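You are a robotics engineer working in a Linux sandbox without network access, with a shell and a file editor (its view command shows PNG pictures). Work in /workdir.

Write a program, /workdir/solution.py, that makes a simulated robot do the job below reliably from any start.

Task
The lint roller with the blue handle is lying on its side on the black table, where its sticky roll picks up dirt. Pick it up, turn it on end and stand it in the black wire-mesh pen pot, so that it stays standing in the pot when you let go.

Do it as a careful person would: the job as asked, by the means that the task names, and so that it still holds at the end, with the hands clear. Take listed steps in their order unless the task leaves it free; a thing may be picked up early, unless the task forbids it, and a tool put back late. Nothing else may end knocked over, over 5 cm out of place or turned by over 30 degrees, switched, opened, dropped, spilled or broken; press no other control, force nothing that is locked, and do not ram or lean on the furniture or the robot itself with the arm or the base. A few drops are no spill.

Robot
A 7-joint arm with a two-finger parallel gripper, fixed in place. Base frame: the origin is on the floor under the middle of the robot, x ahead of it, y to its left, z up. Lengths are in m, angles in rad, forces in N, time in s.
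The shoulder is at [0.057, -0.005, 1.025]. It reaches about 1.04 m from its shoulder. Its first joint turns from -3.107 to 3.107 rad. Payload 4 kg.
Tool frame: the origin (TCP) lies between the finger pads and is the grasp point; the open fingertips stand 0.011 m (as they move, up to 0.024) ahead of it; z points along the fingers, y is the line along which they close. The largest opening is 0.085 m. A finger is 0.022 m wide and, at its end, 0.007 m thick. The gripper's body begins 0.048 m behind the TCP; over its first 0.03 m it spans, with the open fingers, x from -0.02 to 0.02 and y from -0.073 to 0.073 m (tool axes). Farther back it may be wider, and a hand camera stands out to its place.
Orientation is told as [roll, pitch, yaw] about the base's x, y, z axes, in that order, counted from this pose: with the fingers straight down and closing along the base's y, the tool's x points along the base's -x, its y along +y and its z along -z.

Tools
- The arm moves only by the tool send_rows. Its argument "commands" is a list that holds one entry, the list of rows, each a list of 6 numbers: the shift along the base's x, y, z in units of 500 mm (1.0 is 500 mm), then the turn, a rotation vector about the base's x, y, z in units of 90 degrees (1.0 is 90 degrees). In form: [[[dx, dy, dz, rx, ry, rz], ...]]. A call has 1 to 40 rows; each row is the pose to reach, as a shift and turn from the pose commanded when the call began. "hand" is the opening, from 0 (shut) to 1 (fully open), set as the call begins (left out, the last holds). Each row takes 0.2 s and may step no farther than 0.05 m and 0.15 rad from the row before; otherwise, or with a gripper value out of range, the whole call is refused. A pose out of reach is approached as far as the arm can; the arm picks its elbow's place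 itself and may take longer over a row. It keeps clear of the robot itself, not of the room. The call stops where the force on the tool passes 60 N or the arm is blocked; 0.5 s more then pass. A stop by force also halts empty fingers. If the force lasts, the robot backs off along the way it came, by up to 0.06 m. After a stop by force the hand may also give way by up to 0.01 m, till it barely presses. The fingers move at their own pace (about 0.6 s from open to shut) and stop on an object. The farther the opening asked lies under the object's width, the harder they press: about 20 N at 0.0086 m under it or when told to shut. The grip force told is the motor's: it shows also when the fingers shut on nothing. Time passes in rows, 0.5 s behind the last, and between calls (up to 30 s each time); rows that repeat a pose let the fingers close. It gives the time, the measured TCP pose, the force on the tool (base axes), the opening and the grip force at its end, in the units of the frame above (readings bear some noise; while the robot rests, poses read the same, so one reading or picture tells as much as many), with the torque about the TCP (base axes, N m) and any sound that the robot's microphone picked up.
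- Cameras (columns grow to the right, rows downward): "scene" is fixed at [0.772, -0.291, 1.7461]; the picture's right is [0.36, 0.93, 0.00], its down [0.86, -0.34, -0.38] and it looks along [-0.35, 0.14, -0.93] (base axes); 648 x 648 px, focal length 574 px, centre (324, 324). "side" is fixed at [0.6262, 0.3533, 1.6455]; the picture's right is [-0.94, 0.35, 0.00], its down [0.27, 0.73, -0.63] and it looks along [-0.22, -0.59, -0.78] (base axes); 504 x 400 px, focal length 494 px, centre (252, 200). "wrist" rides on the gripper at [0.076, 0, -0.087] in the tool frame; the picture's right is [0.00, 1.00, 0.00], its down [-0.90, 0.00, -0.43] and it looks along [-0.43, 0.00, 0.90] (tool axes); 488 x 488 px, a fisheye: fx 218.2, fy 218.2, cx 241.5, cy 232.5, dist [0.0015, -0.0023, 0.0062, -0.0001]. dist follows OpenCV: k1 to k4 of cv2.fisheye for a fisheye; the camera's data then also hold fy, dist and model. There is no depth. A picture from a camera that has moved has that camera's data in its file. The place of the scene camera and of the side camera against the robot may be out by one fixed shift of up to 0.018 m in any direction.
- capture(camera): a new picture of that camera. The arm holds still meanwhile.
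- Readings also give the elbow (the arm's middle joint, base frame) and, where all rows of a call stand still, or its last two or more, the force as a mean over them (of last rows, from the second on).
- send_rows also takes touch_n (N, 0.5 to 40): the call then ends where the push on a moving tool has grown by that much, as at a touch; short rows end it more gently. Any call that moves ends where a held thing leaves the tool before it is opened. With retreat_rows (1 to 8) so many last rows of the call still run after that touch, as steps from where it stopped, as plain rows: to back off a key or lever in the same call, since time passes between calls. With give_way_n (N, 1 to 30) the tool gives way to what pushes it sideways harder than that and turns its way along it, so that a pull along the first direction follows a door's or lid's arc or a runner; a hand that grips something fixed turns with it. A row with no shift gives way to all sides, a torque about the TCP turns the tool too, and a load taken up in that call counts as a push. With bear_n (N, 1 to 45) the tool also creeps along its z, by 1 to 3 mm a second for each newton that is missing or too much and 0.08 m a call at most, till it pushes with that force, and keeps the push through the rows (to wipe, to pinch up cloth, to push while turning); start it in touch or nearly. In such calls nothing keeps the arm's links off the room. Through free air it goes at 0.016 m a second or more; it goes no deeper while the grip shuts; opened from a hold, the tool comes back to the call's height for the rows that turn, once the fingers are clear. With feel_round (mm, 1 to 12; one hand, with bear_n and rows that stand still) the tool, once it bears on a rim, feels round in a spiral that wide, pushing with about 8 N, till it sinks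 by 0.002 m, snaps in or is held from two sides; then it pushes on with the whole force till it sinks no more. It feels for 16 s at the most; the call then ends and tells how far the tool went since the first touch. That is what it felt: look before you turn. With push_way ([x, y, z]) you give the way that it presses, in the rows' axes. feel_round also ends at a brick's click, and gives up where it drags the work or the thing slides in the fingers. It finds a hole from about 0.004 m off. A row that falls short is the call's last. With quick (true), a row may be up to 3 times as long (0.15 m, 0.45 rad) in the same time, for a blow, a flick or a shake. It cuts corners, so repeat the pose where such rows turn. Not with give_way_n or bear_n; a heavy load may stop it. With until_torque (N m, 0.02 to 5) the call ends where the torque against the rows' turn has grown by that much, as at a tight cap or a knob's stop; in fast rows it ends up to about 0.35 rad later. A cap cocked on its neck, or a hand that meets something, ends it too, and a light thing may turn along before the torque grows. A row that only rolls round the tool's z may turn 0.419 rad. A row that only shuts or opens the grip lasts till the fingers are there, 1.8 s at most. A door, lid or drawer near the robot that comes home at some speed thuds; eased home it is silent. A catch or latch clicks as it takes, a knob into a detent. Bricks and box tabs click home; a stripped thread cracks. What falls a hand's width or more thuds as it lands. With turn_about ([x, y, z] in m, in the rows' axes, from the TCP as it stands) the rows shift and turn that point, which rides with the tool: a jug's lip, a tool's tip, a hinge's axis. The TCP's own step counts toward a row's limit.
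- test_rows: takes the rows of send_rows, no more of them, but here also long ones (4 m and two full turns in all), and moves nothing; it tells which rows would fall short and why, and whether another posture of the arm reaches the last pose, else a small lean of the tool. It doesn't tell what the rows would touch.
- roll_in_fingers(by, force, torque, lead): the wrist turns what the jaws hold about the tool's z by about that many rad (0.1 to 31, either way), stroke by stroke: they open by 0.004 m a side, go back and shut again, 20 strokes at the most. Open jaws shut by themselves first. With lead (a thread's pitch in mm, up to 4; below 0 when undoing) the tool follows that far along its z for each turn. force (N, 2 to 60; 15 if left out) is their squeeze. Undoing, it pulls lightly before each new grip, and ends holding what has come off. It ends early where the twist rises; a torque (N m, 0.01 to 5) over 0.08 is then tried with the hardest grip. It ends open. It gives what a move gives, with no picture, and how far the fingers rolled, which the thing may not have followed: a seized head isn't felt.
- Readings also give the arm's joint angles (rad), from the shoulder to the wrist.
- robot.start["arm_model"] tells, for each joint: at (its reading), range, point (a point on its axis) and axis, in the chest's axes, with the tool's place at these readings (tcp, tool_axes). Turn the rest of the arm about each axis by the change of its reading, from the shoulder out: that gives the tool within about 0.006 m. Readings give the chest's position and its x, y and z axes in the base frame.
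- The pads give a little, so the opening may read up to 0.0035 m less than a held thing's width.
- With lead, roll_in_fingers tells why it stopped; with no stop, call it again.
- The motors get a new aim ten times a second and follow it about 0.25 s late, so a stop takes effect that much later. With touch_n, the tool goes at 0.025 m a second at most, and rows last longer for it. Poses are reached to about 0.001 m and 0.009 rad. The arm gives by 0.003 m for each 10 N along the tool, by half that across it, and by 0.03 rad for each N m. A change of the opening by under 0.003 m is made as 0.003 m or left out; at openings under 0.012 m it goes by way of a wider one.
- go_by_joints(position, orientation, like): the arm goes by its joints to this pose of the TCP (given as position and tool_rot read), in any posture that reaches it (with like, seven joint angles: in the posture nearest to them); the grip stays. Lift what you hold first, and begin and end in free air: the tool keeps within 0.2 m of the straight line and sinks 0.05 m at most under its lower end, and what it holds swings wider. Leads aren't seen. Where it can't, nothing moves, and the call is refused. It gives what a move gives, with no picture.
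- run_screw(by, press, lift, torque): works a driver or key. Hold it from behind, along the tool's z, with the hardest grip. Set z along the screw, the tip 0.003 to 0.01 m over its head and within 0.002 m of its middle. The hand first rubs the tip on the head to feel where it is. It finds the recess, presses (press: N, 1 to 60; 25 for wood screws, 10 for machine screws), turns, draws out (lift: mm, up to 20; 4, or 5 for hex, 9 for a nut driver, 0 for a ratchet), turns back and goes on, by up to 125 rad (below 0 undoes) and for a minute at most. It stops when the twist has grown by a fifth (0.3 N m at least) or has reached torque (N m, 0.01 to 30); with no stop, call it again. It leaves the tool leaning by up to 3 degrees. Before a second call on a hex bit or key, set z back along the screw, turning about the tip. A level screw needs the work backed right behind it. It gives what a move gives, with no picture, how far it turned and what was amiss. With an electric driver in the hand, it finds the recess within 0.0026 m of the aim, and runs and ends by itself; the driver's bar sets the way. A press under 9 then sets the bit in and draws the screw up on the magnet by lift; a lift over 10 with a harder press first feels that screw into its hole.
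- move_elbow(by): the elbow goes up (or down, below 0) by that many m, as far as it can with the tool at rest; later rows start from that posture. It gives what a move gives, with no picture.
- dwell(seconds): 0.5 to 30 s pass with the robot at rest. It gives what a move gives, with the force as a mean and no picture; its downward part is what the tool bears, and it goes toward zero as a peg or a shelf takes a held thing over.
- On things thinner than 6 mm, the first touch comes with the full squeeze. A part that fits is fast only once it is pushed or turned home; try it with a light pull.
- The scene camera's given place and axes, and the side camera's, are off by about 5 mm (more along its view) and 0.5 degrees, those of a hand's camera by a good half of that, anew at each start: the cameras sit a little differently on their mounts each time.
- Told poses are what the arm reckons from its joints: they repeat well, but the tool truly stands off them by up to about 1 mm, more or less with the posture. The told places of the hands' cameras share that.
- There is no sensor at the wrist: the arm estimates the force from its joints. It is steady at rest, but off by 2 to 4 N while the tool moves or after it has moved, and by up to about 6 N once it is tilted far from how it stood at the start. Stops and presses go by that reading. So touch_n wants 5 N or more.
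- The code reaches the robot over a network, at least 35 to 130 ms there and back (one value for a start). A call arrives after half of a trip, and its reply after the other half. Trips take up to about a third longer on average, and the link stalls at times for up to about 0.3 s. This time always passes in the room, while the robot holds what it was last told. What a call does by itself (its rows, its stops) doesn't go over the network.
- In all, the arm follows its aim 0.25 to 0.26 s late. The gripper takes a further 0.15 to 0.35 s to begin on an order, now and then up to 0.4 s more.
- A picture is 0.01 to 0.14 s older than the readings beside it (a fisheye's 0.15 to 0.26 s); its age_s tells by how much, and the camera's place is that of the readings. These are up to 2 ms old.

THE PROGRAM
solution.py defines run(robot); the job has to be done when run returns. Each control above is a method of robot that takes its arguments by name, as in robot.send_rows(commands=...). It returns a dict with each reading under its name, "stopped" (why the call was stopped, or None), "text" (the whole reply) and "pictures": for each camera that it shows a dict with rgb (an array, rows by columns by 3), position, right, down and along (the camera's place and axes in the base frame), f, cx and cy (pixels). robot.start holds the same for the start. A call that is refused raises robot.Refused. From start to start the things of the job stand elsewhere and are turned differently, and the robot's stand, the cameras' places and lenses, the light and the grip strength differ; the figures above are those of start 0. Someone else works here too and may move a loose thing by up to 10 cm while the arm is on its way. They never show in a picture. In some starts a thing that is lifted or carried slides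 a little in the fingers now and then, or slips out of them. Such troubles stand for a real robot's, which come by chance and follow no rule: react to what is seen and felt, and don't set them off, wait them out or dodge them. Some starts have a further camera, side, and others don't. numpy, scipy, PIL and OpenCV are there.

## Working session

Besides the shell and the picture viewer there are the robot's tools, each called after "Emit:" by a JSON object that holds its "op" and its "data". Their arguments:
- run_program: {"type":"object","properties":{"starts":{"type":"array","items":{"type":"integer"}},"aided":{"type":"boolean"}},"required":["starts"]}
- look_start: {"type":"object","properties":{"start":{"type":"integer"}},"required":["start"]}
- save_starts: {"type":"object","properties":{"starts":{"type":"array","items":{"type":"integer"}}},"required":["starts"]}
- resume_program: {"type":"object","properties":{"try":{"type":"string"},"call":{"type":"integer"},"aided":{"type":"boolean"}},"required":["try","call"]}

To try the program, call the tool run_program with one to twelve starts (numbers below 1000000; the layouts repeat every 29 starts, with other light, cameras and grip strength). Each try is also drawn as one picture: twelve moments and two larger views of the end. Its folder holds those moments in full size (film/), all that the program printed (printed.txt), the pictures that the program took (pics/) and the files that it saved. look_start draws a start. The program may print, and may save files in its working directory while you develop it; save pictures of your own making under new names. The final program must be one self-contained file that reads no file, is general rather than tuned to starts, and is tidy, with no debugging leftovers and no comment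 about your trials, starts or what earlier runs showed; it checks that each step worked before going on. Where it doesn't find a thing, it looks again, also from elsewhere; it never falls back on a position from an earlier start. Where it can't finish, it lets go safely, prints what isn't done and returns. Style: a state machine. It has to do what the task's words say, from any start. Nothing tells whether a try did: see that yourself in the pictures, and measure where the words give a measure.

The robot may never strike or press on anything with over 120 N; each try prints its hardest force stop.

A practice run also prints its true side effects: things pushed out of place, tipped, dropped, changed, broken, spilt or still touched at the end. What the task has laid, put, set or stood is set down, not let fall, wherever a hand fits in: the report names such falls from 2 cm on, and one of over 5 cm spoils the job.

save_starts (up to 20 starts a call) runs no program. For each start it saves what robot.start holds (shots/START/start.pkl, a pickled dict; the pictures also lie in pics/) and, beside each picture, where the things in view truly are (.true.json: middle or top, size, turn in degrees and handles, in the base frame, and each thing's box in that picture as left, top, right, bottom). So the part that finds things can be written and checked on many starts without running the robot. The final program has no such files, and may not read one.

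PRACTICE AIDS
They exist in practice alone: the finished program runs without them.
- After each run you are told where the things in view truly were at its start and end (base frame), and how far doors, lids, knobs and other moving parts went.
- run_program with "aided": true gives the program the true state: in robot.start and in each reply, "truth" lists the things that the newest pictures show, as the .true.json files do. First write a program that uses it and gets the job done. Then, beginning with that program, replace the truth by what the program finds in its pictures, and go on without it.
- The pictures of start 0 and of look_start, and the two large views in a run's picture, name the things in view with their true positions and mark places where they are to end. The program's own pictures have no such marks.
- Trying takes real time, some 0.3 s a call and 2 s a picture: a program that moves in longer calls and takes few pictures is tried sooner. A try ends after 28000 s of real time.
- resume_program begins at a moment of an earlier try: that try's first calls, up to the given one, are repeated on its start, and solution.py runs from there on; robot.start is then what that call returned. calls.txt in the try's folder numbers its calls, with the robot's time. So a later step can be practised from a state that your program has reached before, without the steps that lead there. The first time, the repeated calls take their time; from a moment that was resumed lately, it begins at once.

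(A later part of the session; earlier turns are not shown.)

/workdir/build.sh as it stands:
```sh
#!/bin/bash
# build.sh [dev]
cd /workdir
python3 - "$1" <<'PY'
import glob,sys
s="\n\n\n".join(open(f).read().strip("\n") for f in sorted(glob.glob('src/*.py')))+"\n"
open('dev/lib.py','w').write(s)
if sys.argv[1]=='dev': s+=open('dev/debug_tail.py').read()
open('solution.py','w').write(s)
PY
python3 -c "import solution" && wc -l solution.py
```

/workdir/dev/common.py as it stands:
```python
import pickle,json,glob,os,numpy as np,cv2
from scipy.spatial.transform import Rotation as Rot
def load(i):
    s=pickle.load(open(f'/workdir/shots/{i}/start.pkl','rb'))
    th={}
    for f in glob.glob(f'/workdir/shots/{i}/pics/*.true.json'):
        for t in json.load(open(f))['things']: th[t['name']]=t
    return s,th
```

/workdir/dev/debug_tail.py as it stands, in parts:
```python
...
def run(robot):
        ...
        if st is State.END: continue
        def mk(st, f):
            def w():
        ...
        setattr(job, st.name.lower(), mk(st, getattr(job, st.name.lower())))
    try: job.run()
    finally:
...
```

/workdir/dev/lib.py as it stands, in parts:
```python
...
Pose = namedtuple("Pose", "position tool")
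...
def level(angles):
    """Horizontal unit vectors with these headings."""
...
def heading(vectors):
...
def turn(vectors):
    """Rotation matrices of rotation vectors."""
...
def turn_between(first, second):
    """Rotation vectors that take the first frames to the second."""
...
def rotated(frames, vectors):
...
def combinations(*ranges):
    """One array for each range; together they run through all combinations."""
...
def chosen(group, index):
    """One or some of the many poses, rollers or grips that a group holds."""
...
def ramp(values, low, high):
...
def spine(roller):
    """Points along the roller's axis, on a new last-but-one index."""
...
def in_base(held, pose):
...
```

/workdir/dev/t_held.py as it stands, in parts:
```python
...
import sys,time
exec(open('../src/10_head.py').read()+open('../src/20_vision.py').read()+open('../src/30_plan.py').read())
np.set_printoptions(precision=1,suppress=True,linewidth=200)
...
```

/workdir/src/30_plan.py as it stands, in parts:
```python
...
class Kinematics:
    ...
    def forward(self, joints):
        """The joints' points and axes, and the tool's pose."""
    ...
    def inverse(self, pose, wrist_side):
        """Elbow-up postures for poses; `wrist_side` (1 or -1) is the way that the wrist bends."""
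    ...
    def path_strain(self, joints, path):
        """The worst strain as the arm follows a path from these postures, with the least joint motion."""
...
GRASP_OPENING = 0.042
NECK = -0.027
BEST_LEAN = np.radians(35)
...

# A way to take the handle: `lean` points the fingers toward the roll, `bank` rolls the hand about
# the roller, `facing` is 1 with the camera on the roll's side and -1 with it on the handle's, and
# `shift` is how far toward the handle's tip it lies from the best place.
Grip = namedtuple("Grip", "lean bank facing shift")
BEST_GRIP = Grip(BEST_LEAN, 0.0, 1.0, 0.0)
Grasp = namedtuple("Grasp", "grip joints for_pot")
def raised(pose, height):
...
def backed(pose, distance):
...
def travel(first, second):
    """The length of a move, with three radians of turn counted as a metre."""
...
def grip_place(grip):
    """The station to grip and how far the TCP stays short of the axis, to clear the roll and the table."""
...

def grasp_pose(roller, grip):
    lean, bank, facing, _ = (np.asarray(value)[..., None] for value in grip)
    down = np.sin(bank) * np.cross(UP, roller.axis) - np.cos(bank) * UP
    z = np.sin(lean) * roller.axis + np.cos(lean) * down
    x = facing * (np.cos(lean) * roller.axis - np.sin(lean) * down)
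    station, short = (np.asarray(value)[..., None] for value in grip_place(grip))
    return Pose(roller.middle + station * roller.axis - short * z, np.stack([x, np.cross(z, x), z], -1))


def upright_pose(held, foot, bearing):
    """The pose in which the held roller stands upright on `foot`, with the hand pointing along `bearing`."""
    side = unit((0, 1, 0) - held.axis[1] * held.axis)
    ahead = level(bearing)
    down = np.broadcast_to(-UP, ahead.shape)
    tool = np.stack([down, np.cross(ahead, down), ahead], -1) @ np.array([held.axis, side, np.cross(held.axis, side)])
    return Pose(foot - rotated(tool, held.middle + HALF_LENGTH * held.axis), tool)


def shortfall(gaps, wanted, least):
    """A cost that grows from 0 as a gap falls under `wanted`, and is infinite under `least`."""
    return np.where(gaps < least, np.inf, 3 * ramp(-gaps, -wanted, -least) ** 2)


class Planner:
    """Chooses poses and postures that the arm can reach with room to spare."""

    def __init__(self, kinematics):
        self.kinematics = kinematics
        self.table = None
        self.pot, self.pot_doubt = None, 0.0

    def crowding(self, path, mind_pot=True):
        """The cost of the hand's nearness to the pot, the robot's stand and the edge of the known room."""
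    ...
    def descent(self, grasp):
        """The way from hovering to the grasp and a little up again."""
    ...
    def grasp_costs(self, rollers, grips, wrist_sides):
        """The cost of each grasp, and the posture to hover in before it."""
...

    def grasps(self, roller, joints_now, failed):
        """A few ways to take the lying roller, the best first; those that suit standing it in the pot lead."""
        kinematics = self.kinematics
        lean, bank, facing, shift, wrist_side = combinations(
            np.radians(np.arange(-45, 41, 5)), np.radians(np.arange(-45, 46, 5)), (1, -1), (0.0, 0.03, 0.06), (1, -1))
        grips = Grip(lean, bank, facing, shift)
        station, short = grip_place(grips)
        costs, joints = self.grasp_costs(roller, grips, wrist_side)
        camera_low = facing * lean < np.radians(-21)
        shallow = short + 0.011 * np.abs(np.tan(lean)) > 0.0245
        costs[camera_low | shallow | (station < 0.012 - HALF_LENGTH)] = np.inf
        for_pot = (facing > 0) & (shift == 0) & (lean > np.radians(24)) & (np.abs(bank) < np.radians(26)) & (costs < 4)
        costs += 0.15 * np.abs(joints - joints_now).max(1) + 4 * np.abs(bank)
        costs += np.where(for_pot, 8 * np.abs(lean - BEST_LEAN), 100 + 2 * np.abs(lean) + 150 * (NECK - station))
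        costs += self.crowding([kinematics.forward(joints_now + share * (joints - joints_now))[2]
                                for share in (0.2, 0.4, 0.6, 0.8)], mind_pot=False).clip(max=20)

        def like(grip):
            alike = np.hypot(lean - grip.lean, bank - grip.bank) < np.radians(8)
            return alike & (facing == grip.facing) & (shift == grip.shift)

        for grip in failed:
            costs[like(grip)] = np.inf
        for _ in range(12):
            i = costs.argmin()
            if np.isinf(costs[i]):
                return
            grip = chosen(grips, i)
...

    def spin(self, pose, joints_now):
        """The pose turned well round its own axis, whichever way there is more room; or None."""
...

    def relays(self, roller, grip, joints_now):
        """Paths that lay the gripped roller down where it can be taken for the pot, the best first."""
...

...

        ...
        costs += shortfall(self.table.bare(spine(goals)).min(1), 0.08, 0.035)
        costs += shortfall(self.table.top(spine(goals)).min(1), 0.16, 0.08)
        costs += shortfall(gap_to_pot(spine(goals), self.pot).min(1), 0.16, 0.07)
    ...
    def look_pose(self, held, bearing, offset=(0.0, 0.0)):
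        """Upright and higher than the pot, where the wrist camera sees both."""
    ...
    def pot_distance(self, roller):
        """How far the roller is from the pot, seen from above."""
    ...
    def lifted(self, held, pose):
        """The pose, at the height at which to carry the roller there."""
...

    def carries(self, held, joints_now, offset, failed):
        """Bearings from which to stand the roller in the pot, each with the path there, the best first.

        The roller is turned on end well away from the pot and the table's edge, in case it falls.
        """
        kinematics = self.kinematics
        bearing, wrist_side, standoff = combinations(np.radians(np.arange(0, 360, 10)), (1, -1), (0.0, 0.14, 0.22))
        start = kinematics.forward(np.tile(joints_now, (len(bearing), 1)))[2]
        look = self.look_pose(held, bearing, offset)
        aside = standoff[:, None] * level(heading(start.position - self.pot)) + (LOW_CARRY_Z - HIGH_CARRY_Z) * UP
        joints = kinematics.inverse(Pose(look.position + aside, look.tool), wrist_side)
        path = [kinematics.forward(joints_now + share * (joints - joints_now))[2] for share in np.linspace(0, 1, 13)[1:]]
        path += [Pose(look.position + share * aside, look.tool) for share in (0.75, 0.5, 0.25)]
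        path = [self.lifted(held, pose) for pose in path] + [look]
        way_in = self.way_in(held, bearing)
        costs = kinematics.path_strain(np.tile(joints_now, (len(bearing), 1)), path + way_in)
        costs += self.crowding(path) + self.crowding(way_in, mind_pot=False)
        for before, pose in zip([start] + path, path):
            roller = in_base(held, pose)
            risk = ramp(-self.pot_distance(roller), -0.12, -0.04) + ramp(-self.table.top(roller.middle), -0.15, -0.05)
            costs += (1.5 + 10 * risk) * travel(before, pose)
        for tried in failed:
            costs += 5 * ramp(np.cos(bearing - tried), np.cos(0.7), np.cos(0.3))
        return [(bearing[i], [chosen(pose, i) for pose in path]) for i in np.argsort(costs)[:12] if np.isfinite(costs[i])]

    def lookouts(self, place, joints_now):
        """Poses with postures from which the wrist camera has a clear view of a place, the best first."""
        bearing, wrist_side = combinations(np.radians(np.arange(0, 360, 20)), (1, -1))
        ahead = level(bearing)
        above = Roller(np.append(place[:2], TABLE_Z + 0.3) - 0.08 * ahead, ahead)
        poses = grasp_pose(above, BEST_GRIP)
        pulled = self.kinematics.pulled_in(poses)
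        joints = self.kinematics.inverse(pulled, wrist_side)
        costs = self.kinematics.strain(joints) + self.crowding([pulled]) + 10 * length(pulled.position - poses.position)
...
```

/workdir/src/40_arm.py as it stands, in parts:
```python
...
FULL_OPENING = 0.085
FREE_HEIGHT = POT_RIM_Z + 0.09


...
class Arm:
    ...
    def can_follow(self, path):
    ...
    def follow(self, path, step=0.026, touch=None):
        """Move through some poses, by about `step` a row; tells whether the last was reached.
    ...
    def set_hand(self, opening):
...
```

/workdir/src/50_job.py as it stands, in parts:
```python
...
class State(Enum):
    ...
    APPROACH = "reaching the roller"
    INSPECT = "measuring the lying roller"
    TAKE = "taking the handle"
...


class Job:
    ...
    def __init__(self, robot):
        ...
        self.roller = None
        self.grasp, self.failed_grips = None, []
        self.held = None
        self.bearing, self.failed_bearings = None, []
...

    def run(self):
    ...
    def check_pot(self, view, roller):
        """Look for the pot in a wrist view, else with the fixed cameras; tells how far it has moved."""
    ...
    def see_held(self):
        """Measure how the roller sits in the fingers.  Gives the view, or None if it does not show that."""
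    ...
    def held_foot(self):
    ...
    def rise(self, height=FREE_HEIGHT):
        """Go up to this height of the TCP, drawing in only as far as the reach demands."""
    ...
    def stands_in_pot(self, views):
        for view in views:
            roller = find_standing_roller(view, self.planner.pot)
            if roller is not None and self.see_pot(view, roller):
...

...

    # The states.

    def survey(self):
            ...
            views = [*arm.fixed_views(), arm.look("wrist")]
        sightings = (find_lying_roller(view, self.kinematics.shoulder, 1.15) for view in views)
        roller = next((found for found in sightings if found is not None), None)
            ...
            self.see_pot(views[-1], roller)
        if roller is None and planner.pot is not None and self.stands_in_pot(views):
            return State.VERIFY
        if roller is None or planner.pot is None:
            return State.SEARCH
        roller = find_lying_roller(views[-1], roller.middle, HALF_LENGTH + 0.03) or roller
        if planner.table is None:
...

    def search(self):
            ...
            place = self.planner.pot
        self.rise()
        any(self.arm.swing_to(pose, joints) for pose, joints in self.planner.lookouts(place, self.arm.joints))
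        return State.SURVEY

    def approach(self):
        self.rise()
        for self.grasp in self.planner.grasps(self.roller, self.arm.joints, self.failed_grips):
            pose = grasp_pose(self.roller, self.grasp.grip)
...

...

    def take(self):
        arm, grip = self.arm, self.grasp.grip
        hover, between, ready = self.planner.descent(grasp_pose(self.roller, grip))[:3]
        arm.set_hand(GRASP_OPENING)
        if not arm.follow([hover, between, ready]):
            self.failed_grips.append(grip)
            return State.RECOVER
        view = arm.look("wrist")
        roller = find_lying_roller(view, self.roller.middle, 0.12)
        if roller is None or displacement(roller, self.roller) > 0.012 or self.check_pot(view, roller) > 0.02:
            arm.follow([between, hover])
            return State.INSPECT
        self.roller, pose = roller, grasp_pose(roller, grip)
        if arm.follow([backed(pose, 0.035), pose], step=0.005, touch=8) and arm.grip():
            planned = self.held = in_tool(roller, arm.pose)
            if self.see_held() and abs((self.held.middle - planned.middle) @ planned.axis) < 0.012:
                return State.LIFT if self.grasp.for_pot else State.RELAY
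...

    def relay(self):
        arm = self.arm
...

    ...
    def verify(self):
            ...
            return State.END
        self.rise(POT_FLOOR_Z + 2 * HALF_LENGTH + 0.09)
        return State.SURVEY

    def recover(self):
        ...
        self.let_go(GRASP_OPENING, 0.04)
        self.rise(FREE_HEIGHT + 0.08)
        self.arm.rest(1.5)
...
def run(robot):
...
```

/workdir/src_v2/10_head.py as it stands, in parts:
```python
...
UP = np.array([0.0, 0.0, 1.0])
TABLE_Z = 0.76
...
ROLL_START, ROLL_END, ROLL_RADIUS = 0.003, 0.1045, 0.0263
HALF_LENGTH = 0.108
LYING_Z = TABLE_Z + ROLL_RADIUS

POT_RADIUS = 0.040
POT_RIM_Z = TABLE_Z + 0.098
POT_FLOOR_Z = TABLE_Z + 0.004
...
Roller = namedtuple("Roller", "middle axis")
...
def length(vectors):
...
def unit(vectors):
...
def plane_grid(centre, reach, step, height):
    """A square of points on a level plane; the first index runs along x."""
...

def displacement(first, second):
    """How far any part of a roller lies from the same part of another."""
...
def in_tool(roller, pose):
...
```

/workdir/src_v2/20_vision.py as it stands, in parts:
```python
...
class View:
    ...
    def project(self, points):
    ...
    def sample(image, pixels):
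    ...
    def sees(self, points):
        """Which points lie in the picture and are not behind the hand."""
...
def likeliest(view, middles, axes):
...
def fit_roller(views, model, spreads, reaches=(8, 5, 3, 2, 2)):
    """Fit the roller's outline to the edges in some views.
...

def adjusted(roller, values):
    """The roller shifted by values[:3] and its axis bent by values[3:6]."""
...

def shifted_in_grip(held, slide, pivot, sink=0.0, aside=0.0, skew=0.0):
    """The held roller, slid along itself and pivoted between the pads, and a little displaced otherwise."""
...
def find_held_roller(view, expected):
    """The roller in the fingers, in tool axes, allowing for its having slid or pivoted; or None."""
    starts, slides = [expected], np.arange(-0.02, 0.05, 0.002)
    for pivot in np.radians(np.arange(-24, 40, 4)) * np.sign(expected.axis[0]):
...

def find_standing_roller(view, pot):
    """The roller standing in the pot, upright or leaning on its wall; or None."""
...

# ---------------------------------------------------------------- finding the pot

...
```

View /workdir/v/c.png

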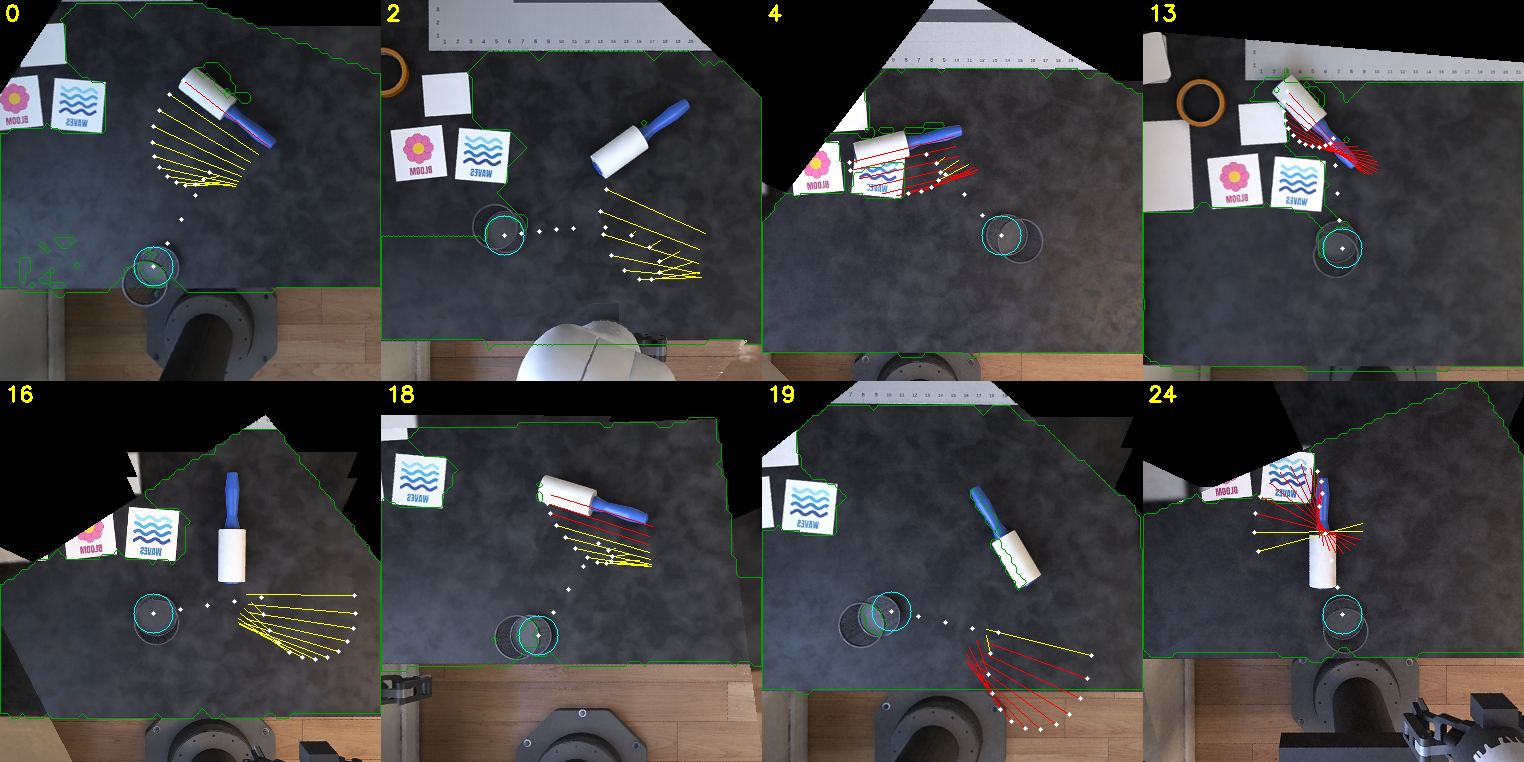

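```bash
cd /workdir; python3 - <<'EOF'
p='src/30_plan.py'
s=open(p).read()
a=s.index("    def carries("); b=s.index("    def lookouts(")
s=s[:a]+'''    def carries(self, held, joints_now, offset, failed):
        """Bearings from which to stand the roller in the pot, each with the path there, the best first.

        In case it falls, the roller is turned on end away from the pot and from the table's edge.
        The hand turns the shortest way (`wrist_side` 0), or as an even motion of the joints would turn it.
        """
        kinematics = self.kinematics
        bearing, wrist_side, standoff = combinations(np.radians(np.arange(0, 360, 10)), (0, 1, -1), (0.0, 0.15, 0.24))
        joints_now = np.tile(joints_now, (len(bearing), 1))
        start, look = kinematics.forward(joints_now)[2], self.look_pose(held, bearing, offset)
        aside = standoff[:, None] * level(heading(start.position - self.pot))
        turned = Pose(look.position + aside, look.tool)
        joints = kinematics.inverse(turned, wrist_side)
        path = []
        for share in np.linspace(0, 1, 13)[1:]:
            tool = np.where(wrist_side[:, None, None] == 0, turn(share * turn_between(start.tool, look.tool)) @ start.tool,
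                            kinematics.forward(joints_now + share * (joints - joints_now))[2].tool)
            middle = (1 - share) * in_base(held, start).middle + share * in_base(held, turned).middle
            path.append(Pose(middle - rotated(tool, held.middle), tool))
        path += [Pose(look.position + share * aside, look.tool) for share in (0.75, 0.5, 0.25)]
        path = [self.lifted(held, pose) for pose in path] + [look]
        way_in = self.way_in(held, bearing)
        costs = kinematics.path_strain(joints_now, path + way_in)
        costs += self.crowding(path) + self.crowding(way_in, mind_pot=False)
        for before, pose in zip([start] + path, path):
            roller = in_base(held, pose)
            risk = ramp(-self.pot_distance(roller), -0.13, -0.04) + ramp(-self.table.top(spine(roller)).min(1), -0.12, 0)
            costs += (1.5 + 10 * risk) * travel(before, pose)
        for tried in failed:
            costs += 5 * ramp(np.cos(bearing - tried), np.cos(0.7), np.cos(0.3))
        return [(bearing[i], [chosen(pose, i) for pose in path]) for i in np.argsort(costs)[:12] if np.isfinite(costs[i])]

'''+s[b:]
s=s.replace("costs += shortfall(self.table.top(spine(goals)).min(1), 0.16, 0.08)","costs += shortfall(self.table.top(spine(goals)).min(1), 0.22, 0.08)")
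open(p,'w').write(s)
EOF
./build.sh dev; cd dev; export OMP_NUM_THREADS=1;  time timeout 280 python3 t_cover.py roller 4;  timeout 280 python3 t_cover.py drop 4; python3 t_carry.py 0 2 4 13 16 18 19 24
```

```text
1386 solution.py
travel, near travel, min dist in turn, height [[0.69 0.8  1.17]
 [0.15 0.16 0.21]
 [0.11 0.11 0.15]
 [0.08 0.1  0.14]]
travel, near travel, min dist in turn, height [[0.7  0.83 1.19]
 [0.15 0.16 0.21]
 [0.1  0.11 0.14]
 [0.08 0.1  0.14]]
Counter({'pot': 60, 'rel pot': 56}) time max 1.2
travel, near travel, min dist in turn, height [[0.68 0.83 1.24]
 [0.12 0.16 0.26]
 [0.07 0.11 0.15]
 [0.08 0.11 0.14]]
travel, near travel, min dist in turn, height [[0.69 0.8  1.13]
 [0.12 0.16 0.21]
 [0.08 0.11 0.14]
 [0.08 0.11 0.14]]
Counter({'pot': 82, 'rel pot': 32, 'NOGRASP': 2}) time max 1.1
16 NOGRASP gap 0.017 along -0.07 across -0.07 dist 0.67 potdist 0.58 rel-heading -68
21 NOGRASP gap 0.000 along -0.07 across 0.06 dist 0.50 potdist 0.43 rel-heading 70
0 [120, 95, 71, 60, 60, 60, 60, 60, 60, 60, 60, 78, 97, 123, 123, 123, 123]
2 [60, 60, 60, 60, 60, 60, 60, 60, 60, 60, 60, 60, 60, 60, 123, 123, 123]
4 [123, 123, 123, 123, 123, 123, 123, 123, 123, 116, 89, 94, 97, 122, 122, 122, 123]
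13 [123, 123, 123, 123, 123, 123, 123, 123, 122, 123, 123, 123, 123, 123, 123, 123, 123]
16 [60, 60, 60, 60, 60, 60, 60, 60, 59, 60, 60, 60, 60, 60, 123, 123, 123]
18 [123, 123, 123, 122, 104, 83, 61, 60, 60, 64, 77, 88, 97, 122, 122, 122, 122]
19 [60, 60, 60, 60, 60, 60, 60, 60, 60, 60, 60, 60, 60, 60, 123, 123, 123]
24 [79, 79, 81, 83, 85, 86, 88, 90, 93, 95, 97, 99, 97, 122, 122, 122, 122]
real	0m37.001s
user	1m10.403s
sys	0m0.116s
```

View /workdir/v/c.png

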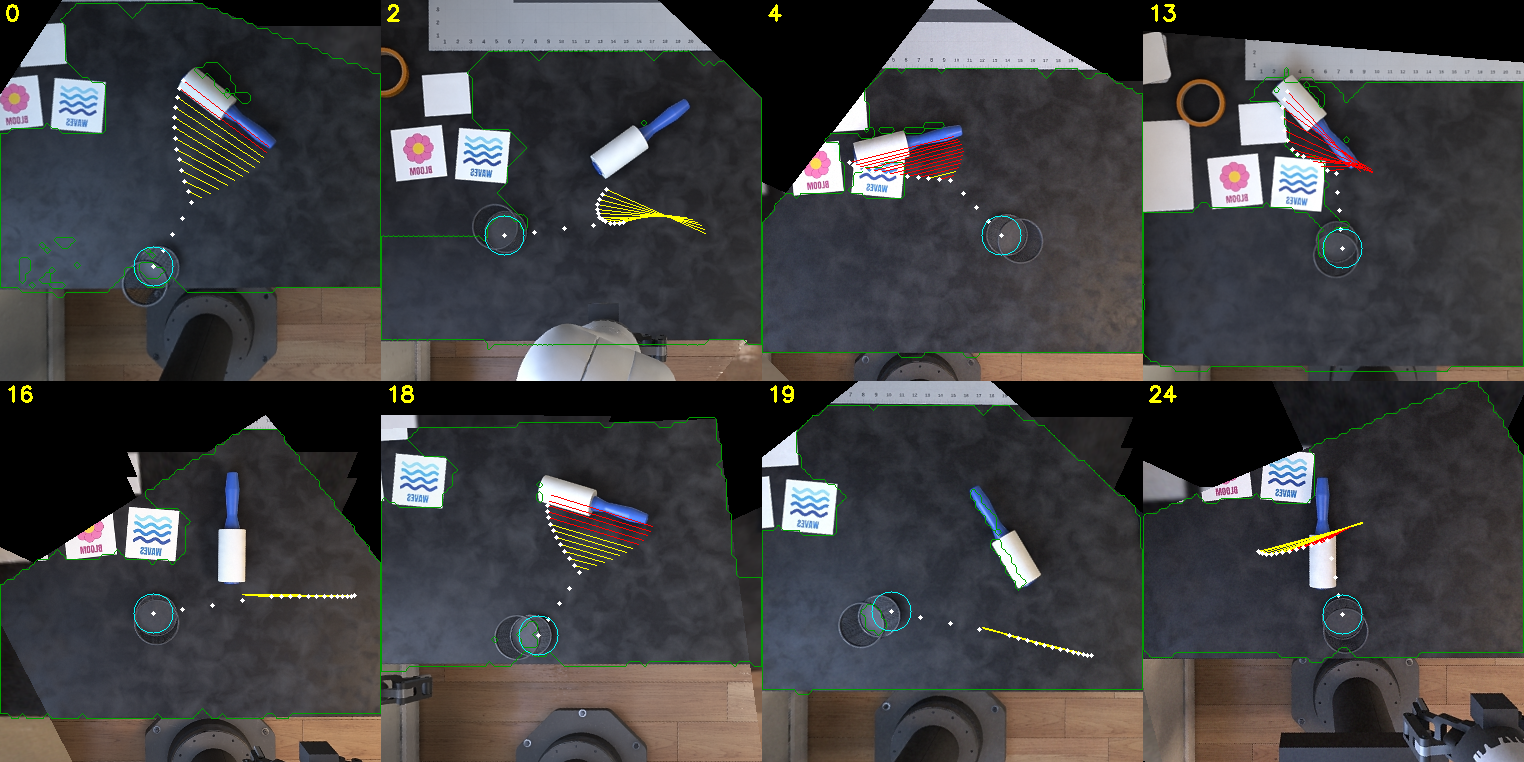

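```bash
cd /workdir; python3 - <<'EOF'
p='src/10_head.py'
s=open(p).read()
s=s.replace('''def displacement(''','''def is_standing(roller):
    return bool(np.all(roller.axis[..., 2] < -0.9))


def displacement(''')
open(p,'w').write(s)

p='src/20_vision.py'
s=open(p).read()
a=s.index("def adjusted("); b=s.index("def shifted_in_grip")
s=s[:a]+'''def shifted_on_table(roller, x, y, swing):
    return Roller(roller.middle + (x, y, 0.0), turn(swing * UP) @ roller.axis)


def refit_resting_roller(view, rough):
    """The roller on the table, measured exactly, if it is near `rough`; else None."""
    found, best = None, 0.6
    for shift in (0.0, -0.006, 0.006, -0.012, 0.012):
        start = Roller(rough.middle + shift * level(heading(rough.axis)), rough.axis)
        values, support = fit_roller([view], lambda values, _: shifted_on_table(start, *values), (0.01, 0.01, 0.1))
        if support > best:
            found, best = shifted_on_table(start, *values), support
    return found


def blue_spots(view, centre, reach, height):
    """Points at this height that are seen in the midst of something blue and as thick as the handle."""
    grid = plane_grid(centre, reach, 0.003, height)
    blue = (view.sample(view.blue, view.project(grid)) > 0.5) & view.sees(grid)
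    thick = ndimage.binary_erosion(ndimage.binary_closing(blue, iterations=3), iterations=2)
    spots = grid[::2, ::2][thick[::2, ::2]]
    return spots[::len(spots) // 400 + 1]


def find_resting_roller(view, centre, reach):
    """The roller lying or standing on the table within `reach` of `centre`, or None."""
    to_middle = 0.06
    for height, axes in ((LYING_Z, level(np.radians(np.arange(0, 360, 6)))), (STANDING_Z + to_middle, -UP[None])):
        spots = blue_spots(view, centre, reach, height)
        if len(spots):
            middles = (spots[:, None] + to_middle * axes).reshape(-1, 3)
            rough, score = likeliest(view, middles, np.tile(axes, (len(spots), 1)))
            found = refit_resting_roller(view, rough) if score > 0.15 else None
            if found is not None:
                return found
    return None


def mount_error(views, roller):
    """How far the wrist camera sits off its told place (tool axes), from views of the resting roller."""
    def model(values, view):
        true = shifted_on_table(roller, *values[3:])
        return Roller(true.middle - view.hand.tool @ values[:3], true.axis)

    values, support = fit_roller(views, model, (0.004, 0.004, 0.004, 0.01, 0.01, 0.05), (10, 8, 5, 3, 2, 2))
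    return values[:3] if support > 0.55 and length(values[:3]) < 0.015 else None


'''+s[b:]
a=s.index("def find_standing_roller("); b=s.index("# ---------------------------------------------------------------- finding the pot")
s=s[:a]+'''def find_potted_roller(view, pot):
    """The roller standing in the pot, upright or leaning on its wall; or None."""
    x, y, lean_x, lean_y = combinations(*[(-0.01, 0, 0.01)] * 2, *[np.arange(-0.24, 0.25, 0.04)] * 2)
    axes = unit(np.stack([lean_x, lean_y, -np.ones_like(x)], -1))
    feet = np.stack([pot[0] + x, pot[1] + y, np.full_like(x, POT_FLOOR_Z)], -1)
    rough, score = likeliest(view, feet - HALF_LENGTH * axes, axes)

    def model(values, _):
        return Roller(rough.middle + values[:3], unit(rough.axis + (*values[3:], 0.0)))

    values, support = fit_roller([view], model, (0.005, 0.005, 0.005, 0.05, 0.05), (5, 3, 2, 2))
    return model(values, view) if score > 0.2 and support > 0.35 else None


'''+s[b:]
s=s.replace("np.arange(-0.02, 0.05, 0.002)","np.arange(-0.02, 0.07, 0.002)")
open(p,'w').write(s)

p='src/10_head.py'
s=open(p).read()
s=s.replace("LYING_Z = TABLE_Z + ROLL_RADIUS\n","LYING_Z, STANDING_Z = TABLE_Z + ROLL_RADIUS, TABLE_Z + HALF_LENGTH\n")
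open(p,'w').write(s)

p='src/30_plan.py'
s=open(p).read()
a=s.index("def grasp_pose("); b=s.index("def upright_pose(")
s=s[:a]+'''def grasp_pose(roller, grip):
    lean, bank, facing, _ = (np.asarray(value)[..., None] for value in grip)
    if is_standing(roller):
        inward, grip = level(grip.bank), grip._replace(bank=0.0)
    else:
        inward = np.sin(bank) * np.cross(UP, roller.axis) - np.cos(bank) * UP
    z = np.sin(lean) * roller.axis + np.cos(lean) * inward
    x = facing * (np.cos(lean) * roller.axis - np.sin(lean) * inward)
    station, short = (np.asarray(value)[..., None] for value in grip_place(grip))
    return Pose(roller.middle + station * roller.axis - short * z, np.stack([x, np.cross(z, x), z], -1))


def possible_grips(roller):
    """Grips with the wrist's side, and what each costs as a grip for the pot and as one for relaying."""
    if is_standing(roller):
        *grips, wrist_side = combinations([BEST_LEAN], np.radians(np.arange(0, 360, 10)), [1], [0], (1, -1))
        return Grip(*grips), wrist_side, np.zeros(len(wrist_side)), np.full(len(wrist_side), np.inf)
    *grips, wrist_side = combinations(np.radians(np.arange(-45, 41, 5)), np.radians(np.arange(-45, 46, 5)),
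                                      (1, -1), (0.0, 0.03, 0.06), (1, -1))
    lean, bank, facing, shift = grips = Grip(*grips)
    station, short = grip_place(grips)
    camera_low = facing * lean < np.radians(-21)
    shallow = short + 0.011 * np.abs(np.tan(lean)) > 0.0245
    costs = np.where(camera_low | shallow | (station < 0.012 - HALF_LENGTH), np.inf, 4 * np.abs(bank))
    suits_pot = (facing > 0) & (shift == 0) & (lean > np.radians(24)) & (np.abs(bank) < np.radians(26))
    return (grips, wrist_side, costs + np.where(suits_pot, 8 * np.abs(lean - BEST_LEAN), np.inf),
            costs + 2 * np.abs(lean) + 150 * (NECK - station))


'''+s[b:]
a=s.index("    def grasps("); b=s.index("    def spin(")
s=s[:a]+'''    def grasps(self, roller, joints_now, failed):
        """A few ways to take the roller, the best first; those that suit standing it in the pot lead."""
        kinematics = self.kinematics
        grips, wrist_side, pot_costs, relay_costs = possible_grips(roller)
        costs, joints = self.grasp_costs(roller, grips, wrist_side)
        for_pot = np.isfinite(pot_costs) & ((costs < 4) | np.isinf(relay_costs))
        costs += np.where(for_pot, pot_costs, 100 + relay_costs) + 0.15 * np.abs(joints - joints_now).max(1)
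        costs += self.crowding([kinematics.forward(joints_now + share * (joints - joints_now))[2]
                                for share in (0.2, 0.4, 0.6, 0.8)], mind_pot=False).clip(max=20)

        def like(grip):
            alike = np.hypot(grips.lean - grip.lean, grips.bank - grip.bank) < np.radians(8)
            return alike & (grips.facing == grip.facing) & (grips.shift == grip.shift)

        for grip in failed:
            costs[like(grip)] = np.inf
        for _ in range(12):
            i = costs.argmin()
            if np.isinf(costs[i]):
                return
            grip = chosen(grips, i)
            costs[like(grip) & (wrist_side == wrist_side[i])] = np.inf
            holding = kinematics.inverse(chosen(grasp_pose(roller, grip), None), wrist_side[i])[0]
            if for_pot[i] or self.relays(roller, grip, holding):
                yield Grasp(grip, joints[i], for_pot[i])

'''+s[b:]
s=s.replace('''# A way to take the handle: `lean` points the fingers toward the roll, `bank` rolls the hand about
# the roller, `facing` is 1 with the camera on the roll's side and -1 with it on the handle's, and
# `shift` is how far toward the handle's tip it lies from the best place.
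''','''# A way to take the handle: `lean` points the fingers toward the roll; `bank` rolls the hand about
# a lying roller, or is its bearing toward a standing one; `facing` is 1 with the camera on the roll's
# side and -1 with it on the handle's; `shift` moves the grip from the neck toward the handle's tip.
''')
open(p,'w').write(s)

p='src/50_job.py'
s=open(p).read()
s=s.replace("find_lying_roller","find_resting_roller").replace("find_standing_roller","find_potted_roller")
s=s.replace('INSPECT = "measuring the lying roller"','INSPECT = "measuring the roller\'s place"')
s=s.replace('''        if roller is None and planner.pot is not None and self.stands_in_pot(views):
            return State.VERIFY
        if roller is None or planner.pot is None:
            return State.SEARCH
''','''        if planner.pot is None:
            return State.SEARCH
        if roller is None or is_standing(roller) and planner.pot_distance(roller) < 0:
            return State.VERIFY if self.stands_in_pot(views) else State.SEARCH
''')
s=s.replace('''    def approach(self):
        self.rise()
''','''    def approach(self):
        self.rise(SAFE_HEIGHT if is_standing(self.roller) else FREE_HEIGHT)
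''')
s=s.replace('''        self.rise()
        any(self.arm.swing_to''','''        self.rise(SAFE_HEIGHT)
        any(self.arm.swing_to''')
s=s.replace("self.rise(POT_FLOOR_Z + 2 * HALF_LENGTH + 0.09)","self.rise(SAFE_HEIGHT)").replace("self.rise(FREE_HEIGHT + 0.08)","self.rise(SAFE_HEIGHT)")
a=s.index("    def take(self):"); b=s.index("    def relay(self):")
s=s[:a]+'''    def take(self):
        arm, grip = self.arm, self.grasp.grip
        hover, between, ready = self.planner.descent(grasp_pose(self.roller, grip))[:3]
        arm.set_hand(GRASP_OPENING)
        if arm.follow([hover, between, ready]) and self.grip_handle():
            self.missed_takes = 0
            return State.LIFT if self.grasp.for_pot else State.RELAY
        arm.set_hand(GRASP_OPENING)
        arm.follow([backed(arm.pose, 0.03), between, hover], step=0.015)
        self.missed_takes += 1
        if self.missed_takes % 2:
            return State.INSPECT
        self.failed_grips.append(grip)
        return State.APPROACH

'''+s[b:]
s=s.replace('''    # The states.
''','''    def grip_handle(self):
        """From just short of the handle: look once more, close in and grip.  Tells whether it is held as meant."""
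        arm = self.arm
        view = arm.look("wrist")
        roller = find_resting_roller(view, self.roller.middle, 0.12) or refit_resting_roller(view, self.roller)
        if roller is None or displacement(roller, self.roller) > 0.012 or self.check_pot(view, roller) > 0.02:
            return False
        self.roller, pose = roller, grasp_pose(roller, self.grasp.grip)
        if not (arm.follow([backed(pose, 0.035), pose], step=0.005, touch=8) and arm.grip()):
            return False
        meant = self.held = in_tool(roller, arm.pose)
        return self.see_held() is not None and abs((self.held.middle - meant.middle) @ meant.axis) < 0.012

    # The states.
''')
s=s.replace("        self.grasp, self.failed_grips = None, []\n","        self.grasp, self.failed_grips, self.missed_takes = None, [], 0\n")
open(p,'w').write(s)

p='src/40_arm.py'
s=open(p).read()
s=s.replace("FREE_HEIGHT = POT_RIM_Z + 0.09\n","# Heights of the TCP at which the hand clears the pot, and a standing roller too.\nFREE_HEIGHT, SAFE_HEIGHT = POT_RIM_Z + 0.09, POT_FLOOR_Z + 2 * HALF_LENGTH + 0.09\n")
open(p,'w').write(s)
EOF
sed -i 's/find_lying_roller/find_resting_roller/g; s/find_standing_roller/find_potted_roller/g' dev/*.py; cat >> dev/debug_tail.py <<'EOF'
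EOF
python3 - <<'EOF'
s=open('/workdir/dev/debug_tail.py').read()
s=s.replace("    try: job.run()","    if '_scenario' in g: _scenario(job)\n    try: job.run()")
open('/workdir/dev/debug_tail.py','w').write(s)
EOF
cat > dev/scn_stand.py <<'EOF'
def _scenario(job):
    """Test: the first time, stand the roller on the table beside the pot."""
    real = job.carry; done = []
    def carry():
        if done: return real()
        done.append(1); pl, arm = job.planner, job.arm
        b, path = next((b, p) for b, p in pl.carries(job.held, arm.joints, (0, 0), []) if arm.can_follow(p) and length((in_base(job.held, p[11]).middle - pl.pot)[:2]) > 0.1)
        arm.follow(path[:12], step=0.022); job.see_held()
        foot = job.held_foot(); down = upright_pose(job.held, np.append(foot[:2], TABLE_Z), b)
        arm.follow([raised(down, 0.008)], step=0.008); arm.follow([raised(down, -0.005)], step=0.001, touch=5)
        return State.RELEASE
    job.carry = carry
EOF
./build.sh dev; cat dev/scn_stand.py >> solution.py; cd dev; export OMP_NUM_THREADS=1; python3 t_lying.py
```

```text
1420 solution.py
INSPECT:wrist  112 / 112 missed 0 like [0.63 0.67 0.99] supp [0.73 0.81 0.98] err [11. 26.] | false 1 like 0.58 supp 0.7
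TAKE:wrist     71 / 81 missed 1 like [0.39 0.59 0.89] supp [0.44 0.79 0.95] err [1. 5.] | false 0 like 0.49 supp 0.35
VERIFY:wrist   0 / 46 | false 46 like 0.99 supp 0.97
SURVEY:scene   12 / 12 missed 2 like [0.38 0.4  0.86] supp [0.37 0.39 0.88] err [12. 19.] | false 0 like 0.4 supp 0.44
SURVEY:side    12 / 12 missed 0 like [0.79 0.79 0.89] supp [0.78 0.78 0.91] err [ 9. 20.] | false 0 like 0.15 supp 0.46
SURVEY:wrist   11 / 12 missed 0 like [0.63 0.65 0.95] supp [0.77 0.84 0.96] err [2. 3.] | false 0 like 0.21 supp 0.59
START:scene    40 / 40 missed 0 like [0.85 0.87 1.  ] supp [0.81 0.9  1.  ] err [11. 23.] | false 1 like 0.51 supp 0.62
START:wrist    20 / 40 missed 0 like [0.61 0.74 0.83] supp [0.84 0.87 0.95] err [ 5. 11.] | false 0 like 0.28 supp 0.56
START:side     39 / 40 missed 0 like [0.74 0.77 0.92] supp [0.89 0.9  0.96] err [13. 23.] | false 0 like 0.4 supp 0.51
006_start14:VERIFY:wrist:0 [ nan 0.   0.   0.   1.   0.83 0.89]
006_start2:VERIFY:wrist:0 [ nan 0.   0.   0.   1.   0.99 0.88]
006_start4:VERIFY:wrist:0 [ nan 0.   0.   0.   1.   0.9  0.87]
007_start100:VERIFY:wrist:0 [ nan 0.   0.   0.   1.   0.97 0.79]
007_start101:VERIFY:wrist:0 [ nan 0.   0.   0.   1.   0.85 0.77]
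007_start103:VERIFY:wrist:0 [ nan 0.   0.   0.   1.   0.86 0.81]
007_start104:VERIFY:wrist:0 [ nan 0.   0.   0.   1.   0.69 0.9 ]
007_start105:VERIFY:wrist:0 [ nan 0.   0.   0.   1.   0.96 0.89]
007_start106:INSPECT:wrist:2 [24.11  1.    1.    1.    1.    0.58  0.7 ]
007_start106:VERIFY:wrist:0 [ nan 0.   0.   0.   1.   0.64 0.81]
007_start107:VERIFY:wrist:0 [ nan 0.   0.   0.   1.   0.95 0.78]
007_start108:VERIFY:wrist:0 [ nan 0.   0.   0.   1.   0.96 0.88]
007_start109:VERIFY:wrist:0 [ nan 0.   0.   0.   1.   0.67 0.81]
008_start102:VERIFY:wrist:0 [ nan 0.   0.   0.   1.   0.74 0.82]
008_start110:VERIFY:wrist:0 [ nan 0.   0.   0.   1.   0.95 0.88]
008_start111:VERIFY:wrist:0 [ nan 0.   0.   0.   1.   0.73 0.87]
008_start112:VERIFY:wrist:0 [ nan 0.   0.   0.   1.   0.67 0.84]
008_start113:VERIFY:wrist:0 [ nan 0.   0.   0.   1.   0.79 0.77]
008_start115:VERIFY:wrist:0 [ nan 0.   0.   0.   1.   0.76 0.85]
008_start116:VERIFY:wrist:0 [ nan 0.   0.   0.   1.   0.99 0.88]
008_start117:VERIFY:wrist:0 [ nan 0.   0.   0.   1.   0.69 0.91]
008_start119:VERIFY:wrist:0 [ nan 0.   0.   0.   1.   0.73 0.85]
008_start121:VERIFY:wrist:0 [ nan 0.   0.   0.   1.   0.69 0.85]
008_start122:VERIFY:wrist:0 [ nan 0.   0.   0.   1.   0.88 0.97]
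009_start143:VERIFY:wrist:0 [ nan 0.   0.   0.   1.   0.91 0.79]
009_start201:VERIFY:wrist:0 [ nan 0.   0.   0.   1.   0.88 0.77]
009_start202:VERIFY:wrist:0 [ nan 0.   0.   0.   1.   0.66 0.64]
009_start203:VERIFY:wrist:0 [ nan 0.   0.   0.   1.   0.84 0.82]
009_start204:VERIFY:wrist:0 [ nan 0.   0.   0.   1.   0.85 0.88]
009_start205:VERIFY:wrist:0 [ nan 0.   0.   0.   1.   0.95 0.79]
009_start207:VERIFY:wrist:0 [ nan 0.   0.   0.   1.   0.83 0.97]
009_start208:VERIFY:wrist:0 [ nan 0.   0.   0.   1.   0.7  0.79]
009_start209:VERIFY:wrist:0 [ nan 0.   0.   0.   1.   0.85 0.87]
009_start210:VERIFY:wrist:0 [ nan 0.   0.   0.   1.   0.93 0.94]
009_start211:VERIFY:wrist:0 [ nan 0.   0.   0.   1.   0.75 0.9 ]
010_start206:VERIFY:wrist:0 [ nan 0.   0.   0.   1.   0.78 0.92]
010_start212:VERIFY:wrist:0 [ nan 0.   0.   0.   1.   0.86 0.82]
010_start213:VERIFY:wrist:0 [ nan 0.   0.   0.   1.   0.93 0.81]
010_start214:VERIFY:wrist:0 [ nan 0.   0.   0.   1.   0.79 0.88]
010_start215:VERIFY:wrist:0 [ nan 0.   0.   0.   1.   0.78 0.85]
010_start216:VERIFY:wrist:0 [ nan 0.   0.   0.   1.   0.89 0.88]
010_start217:VERIFY:wrist:0 [ nan 0.   0.   0.   1.   0.85 0.91]
010_start218:VERIFY:wrist:0 [ nan 0.   0.   0.   1.   0.69 0.86]
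010_start219:SURVEY:scene:0 [ nan 0.38 0.37 1.   0.   0.39 0.33]
010_start219:VERIFY:wrist:0 [ nan 0.   0.   0.   1.   0.76 0.82]
010_start220:VERIFY:wrist:0 [ nan 0.   0.   0.   1.   0.67 0.87]
010_start221:VERIFY:wrist:0 [ nan 0.   0.   0.   1.   0.71 0.86]
010_start222:SURVEY:scene:0 [ nan 0.42 0.4  1.   0.   0.38 0.4 ]
010_start222:TAKE:wrist:7 [ nan 0.39 0.44 1.   0.   0.   0.  ]
010_start222:VERIFY:wrist:0 [ nan 0.   0.   0.   1.   0.97 0.8 ]
s4:START:scene:0 [7.95 0.87 0.85 1.   1.   0.38 0.62]
```

Emit:
{"op": "run_program", "data": {"starts": [0,9,10,21], "aided": true}}

```text
start 0: the program ran to its end; ended at 116 s after 60 calls; force stops 0; side effects: none; picture: runs/011_start0/film.png
truly, at the start (base frame, m): lint roller middle [0.753, -0.159, 0.786], turned 52.0 degrees; pen pot middle [0.446, -0.014, 0.809], turned -127.0 degrees
truly, at the end (base frame, m): lint roller middle [0.446, -0.011, 0.872], turned 54.0 degrees; pen pot middle [0.446, -0.014, 0.809], turned -127.0 degrees; sticky roll middle [0.446, -0.011, 0.818], turned to 0.7 degrees (shut 0.0, open 360.0)
truly, parts that move: sticky roll turns from 0 (shut) to 360 (open) degrees: 0 at the start, 0 to 1 on the way, 0.7 at the end
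Done: the lint roller stands in the pen pot.
surv appr insp insp take lift rele veri surv appr insp take lift carr alig alig lowe seat rele veri t 116.2

start 9: the program ran to its end; ended at 162 s after 102 calls; force stops 0; side effects: none; picture: runs/011_start9/film.png
truly, at the start (base frame, m): lint roller middle [0.755, -0.216, 0.786], turned 28.0 degrees; pen pot middle [0.543, -0.083, 0.809], turned -129.0 degrees
truly, at the end (base frame, m): lint roller middle [0.541, -0.084, 0.872], turned -45.0 degrees; pen pot middle [0.543, -0.083, 0.809], turned -129.0 degrees; sticky roll middle [0.541, -0.084, 0.818], turned to 9.7 degrees (shut 0.0, open 360.0)
truly, parts that move: sticky roll turns from 0 (shut) to 360 (open) degrees: 0 at the start, 0 to 9.7 on the way, 9.7 at the end
Done: the lint roller stands in the pen pot.
surv appr insp insp appr insp take lift reco surv appr insp take lift rele veri surv appr insp take lift carr reco surv appr insp take lift carr alig lowe seat rele veri t 162.3

start 10: the program ran to its end; ended at 96 s after 62 calls; force stops 0; side effects: none; picture: runs/011_start10/film.png
truly, at the start (base frame, m): lint roller middle [0.692, 0.11, 0.786], turned 139.0 degrees; pen pot middle [0.461, -0.099, 0.809], turned -38.0 degrees; sticky roll middle [0.651, 0.145, 0.786], turned to 0.0 degrees (shut 0.0, open 360.0)
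truly, at the end (base frame, m): lint roller middle [0.461, -0.098, 0.872], turned 66.0 degrees; pen pot middle [0.461, -0.099, 0.809], turned -38.0 degrees; sticky roll middle [0.461, -0.098, 0.818], turned to -1.2 degrees (shut 0.0, open 360.0)
truly, parts that move: sticky roll turns from 0 (shut) to 360 (open) degrees: 0 at the start, -1.2 to 0 on the way, -1.2 at the end
Done: the lint roller stands in the pen pot.
surv appr insp insp take lift rele veri surv appr insp take lift carr alig alig lowe seat rele veri t 96.0

start 21: the program ran to its end; ended at 131 s after 77 calls; force stops 0; side effects: none; picture: runs/011_start21/film.png
truly, at the start (base frame, m): lint roller middle [0.733, -0.159, 0.786], turned 145.0 degrees; pen pot middle [0.483, -0.066, 0.809], turned -92.0 degrees
truly, at the end (base frame, m): lint roller middle [0.484, -0.069, 0.872], turned 52.0 degrees; pen pot middle [0.483, -0.066, 0.809], turned -92.0 degrees; sticky roll middle [0.484, -0.069, 0.818], turned to -0.3 degrees (shut 0.0, open 360.0)
truly, parts that move: sticky roll turns from 0 (shut) to 360 (open) degrees: 0 at the start, -0.4 to 0.4 on the way, -0.3 at the end
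Done: the lint roller stands in the pen pot.
surv appr insp insp take rela appr insp take lift rele veri surv appr insp take lift carr alig lowe seat rele veri t 131.1
```

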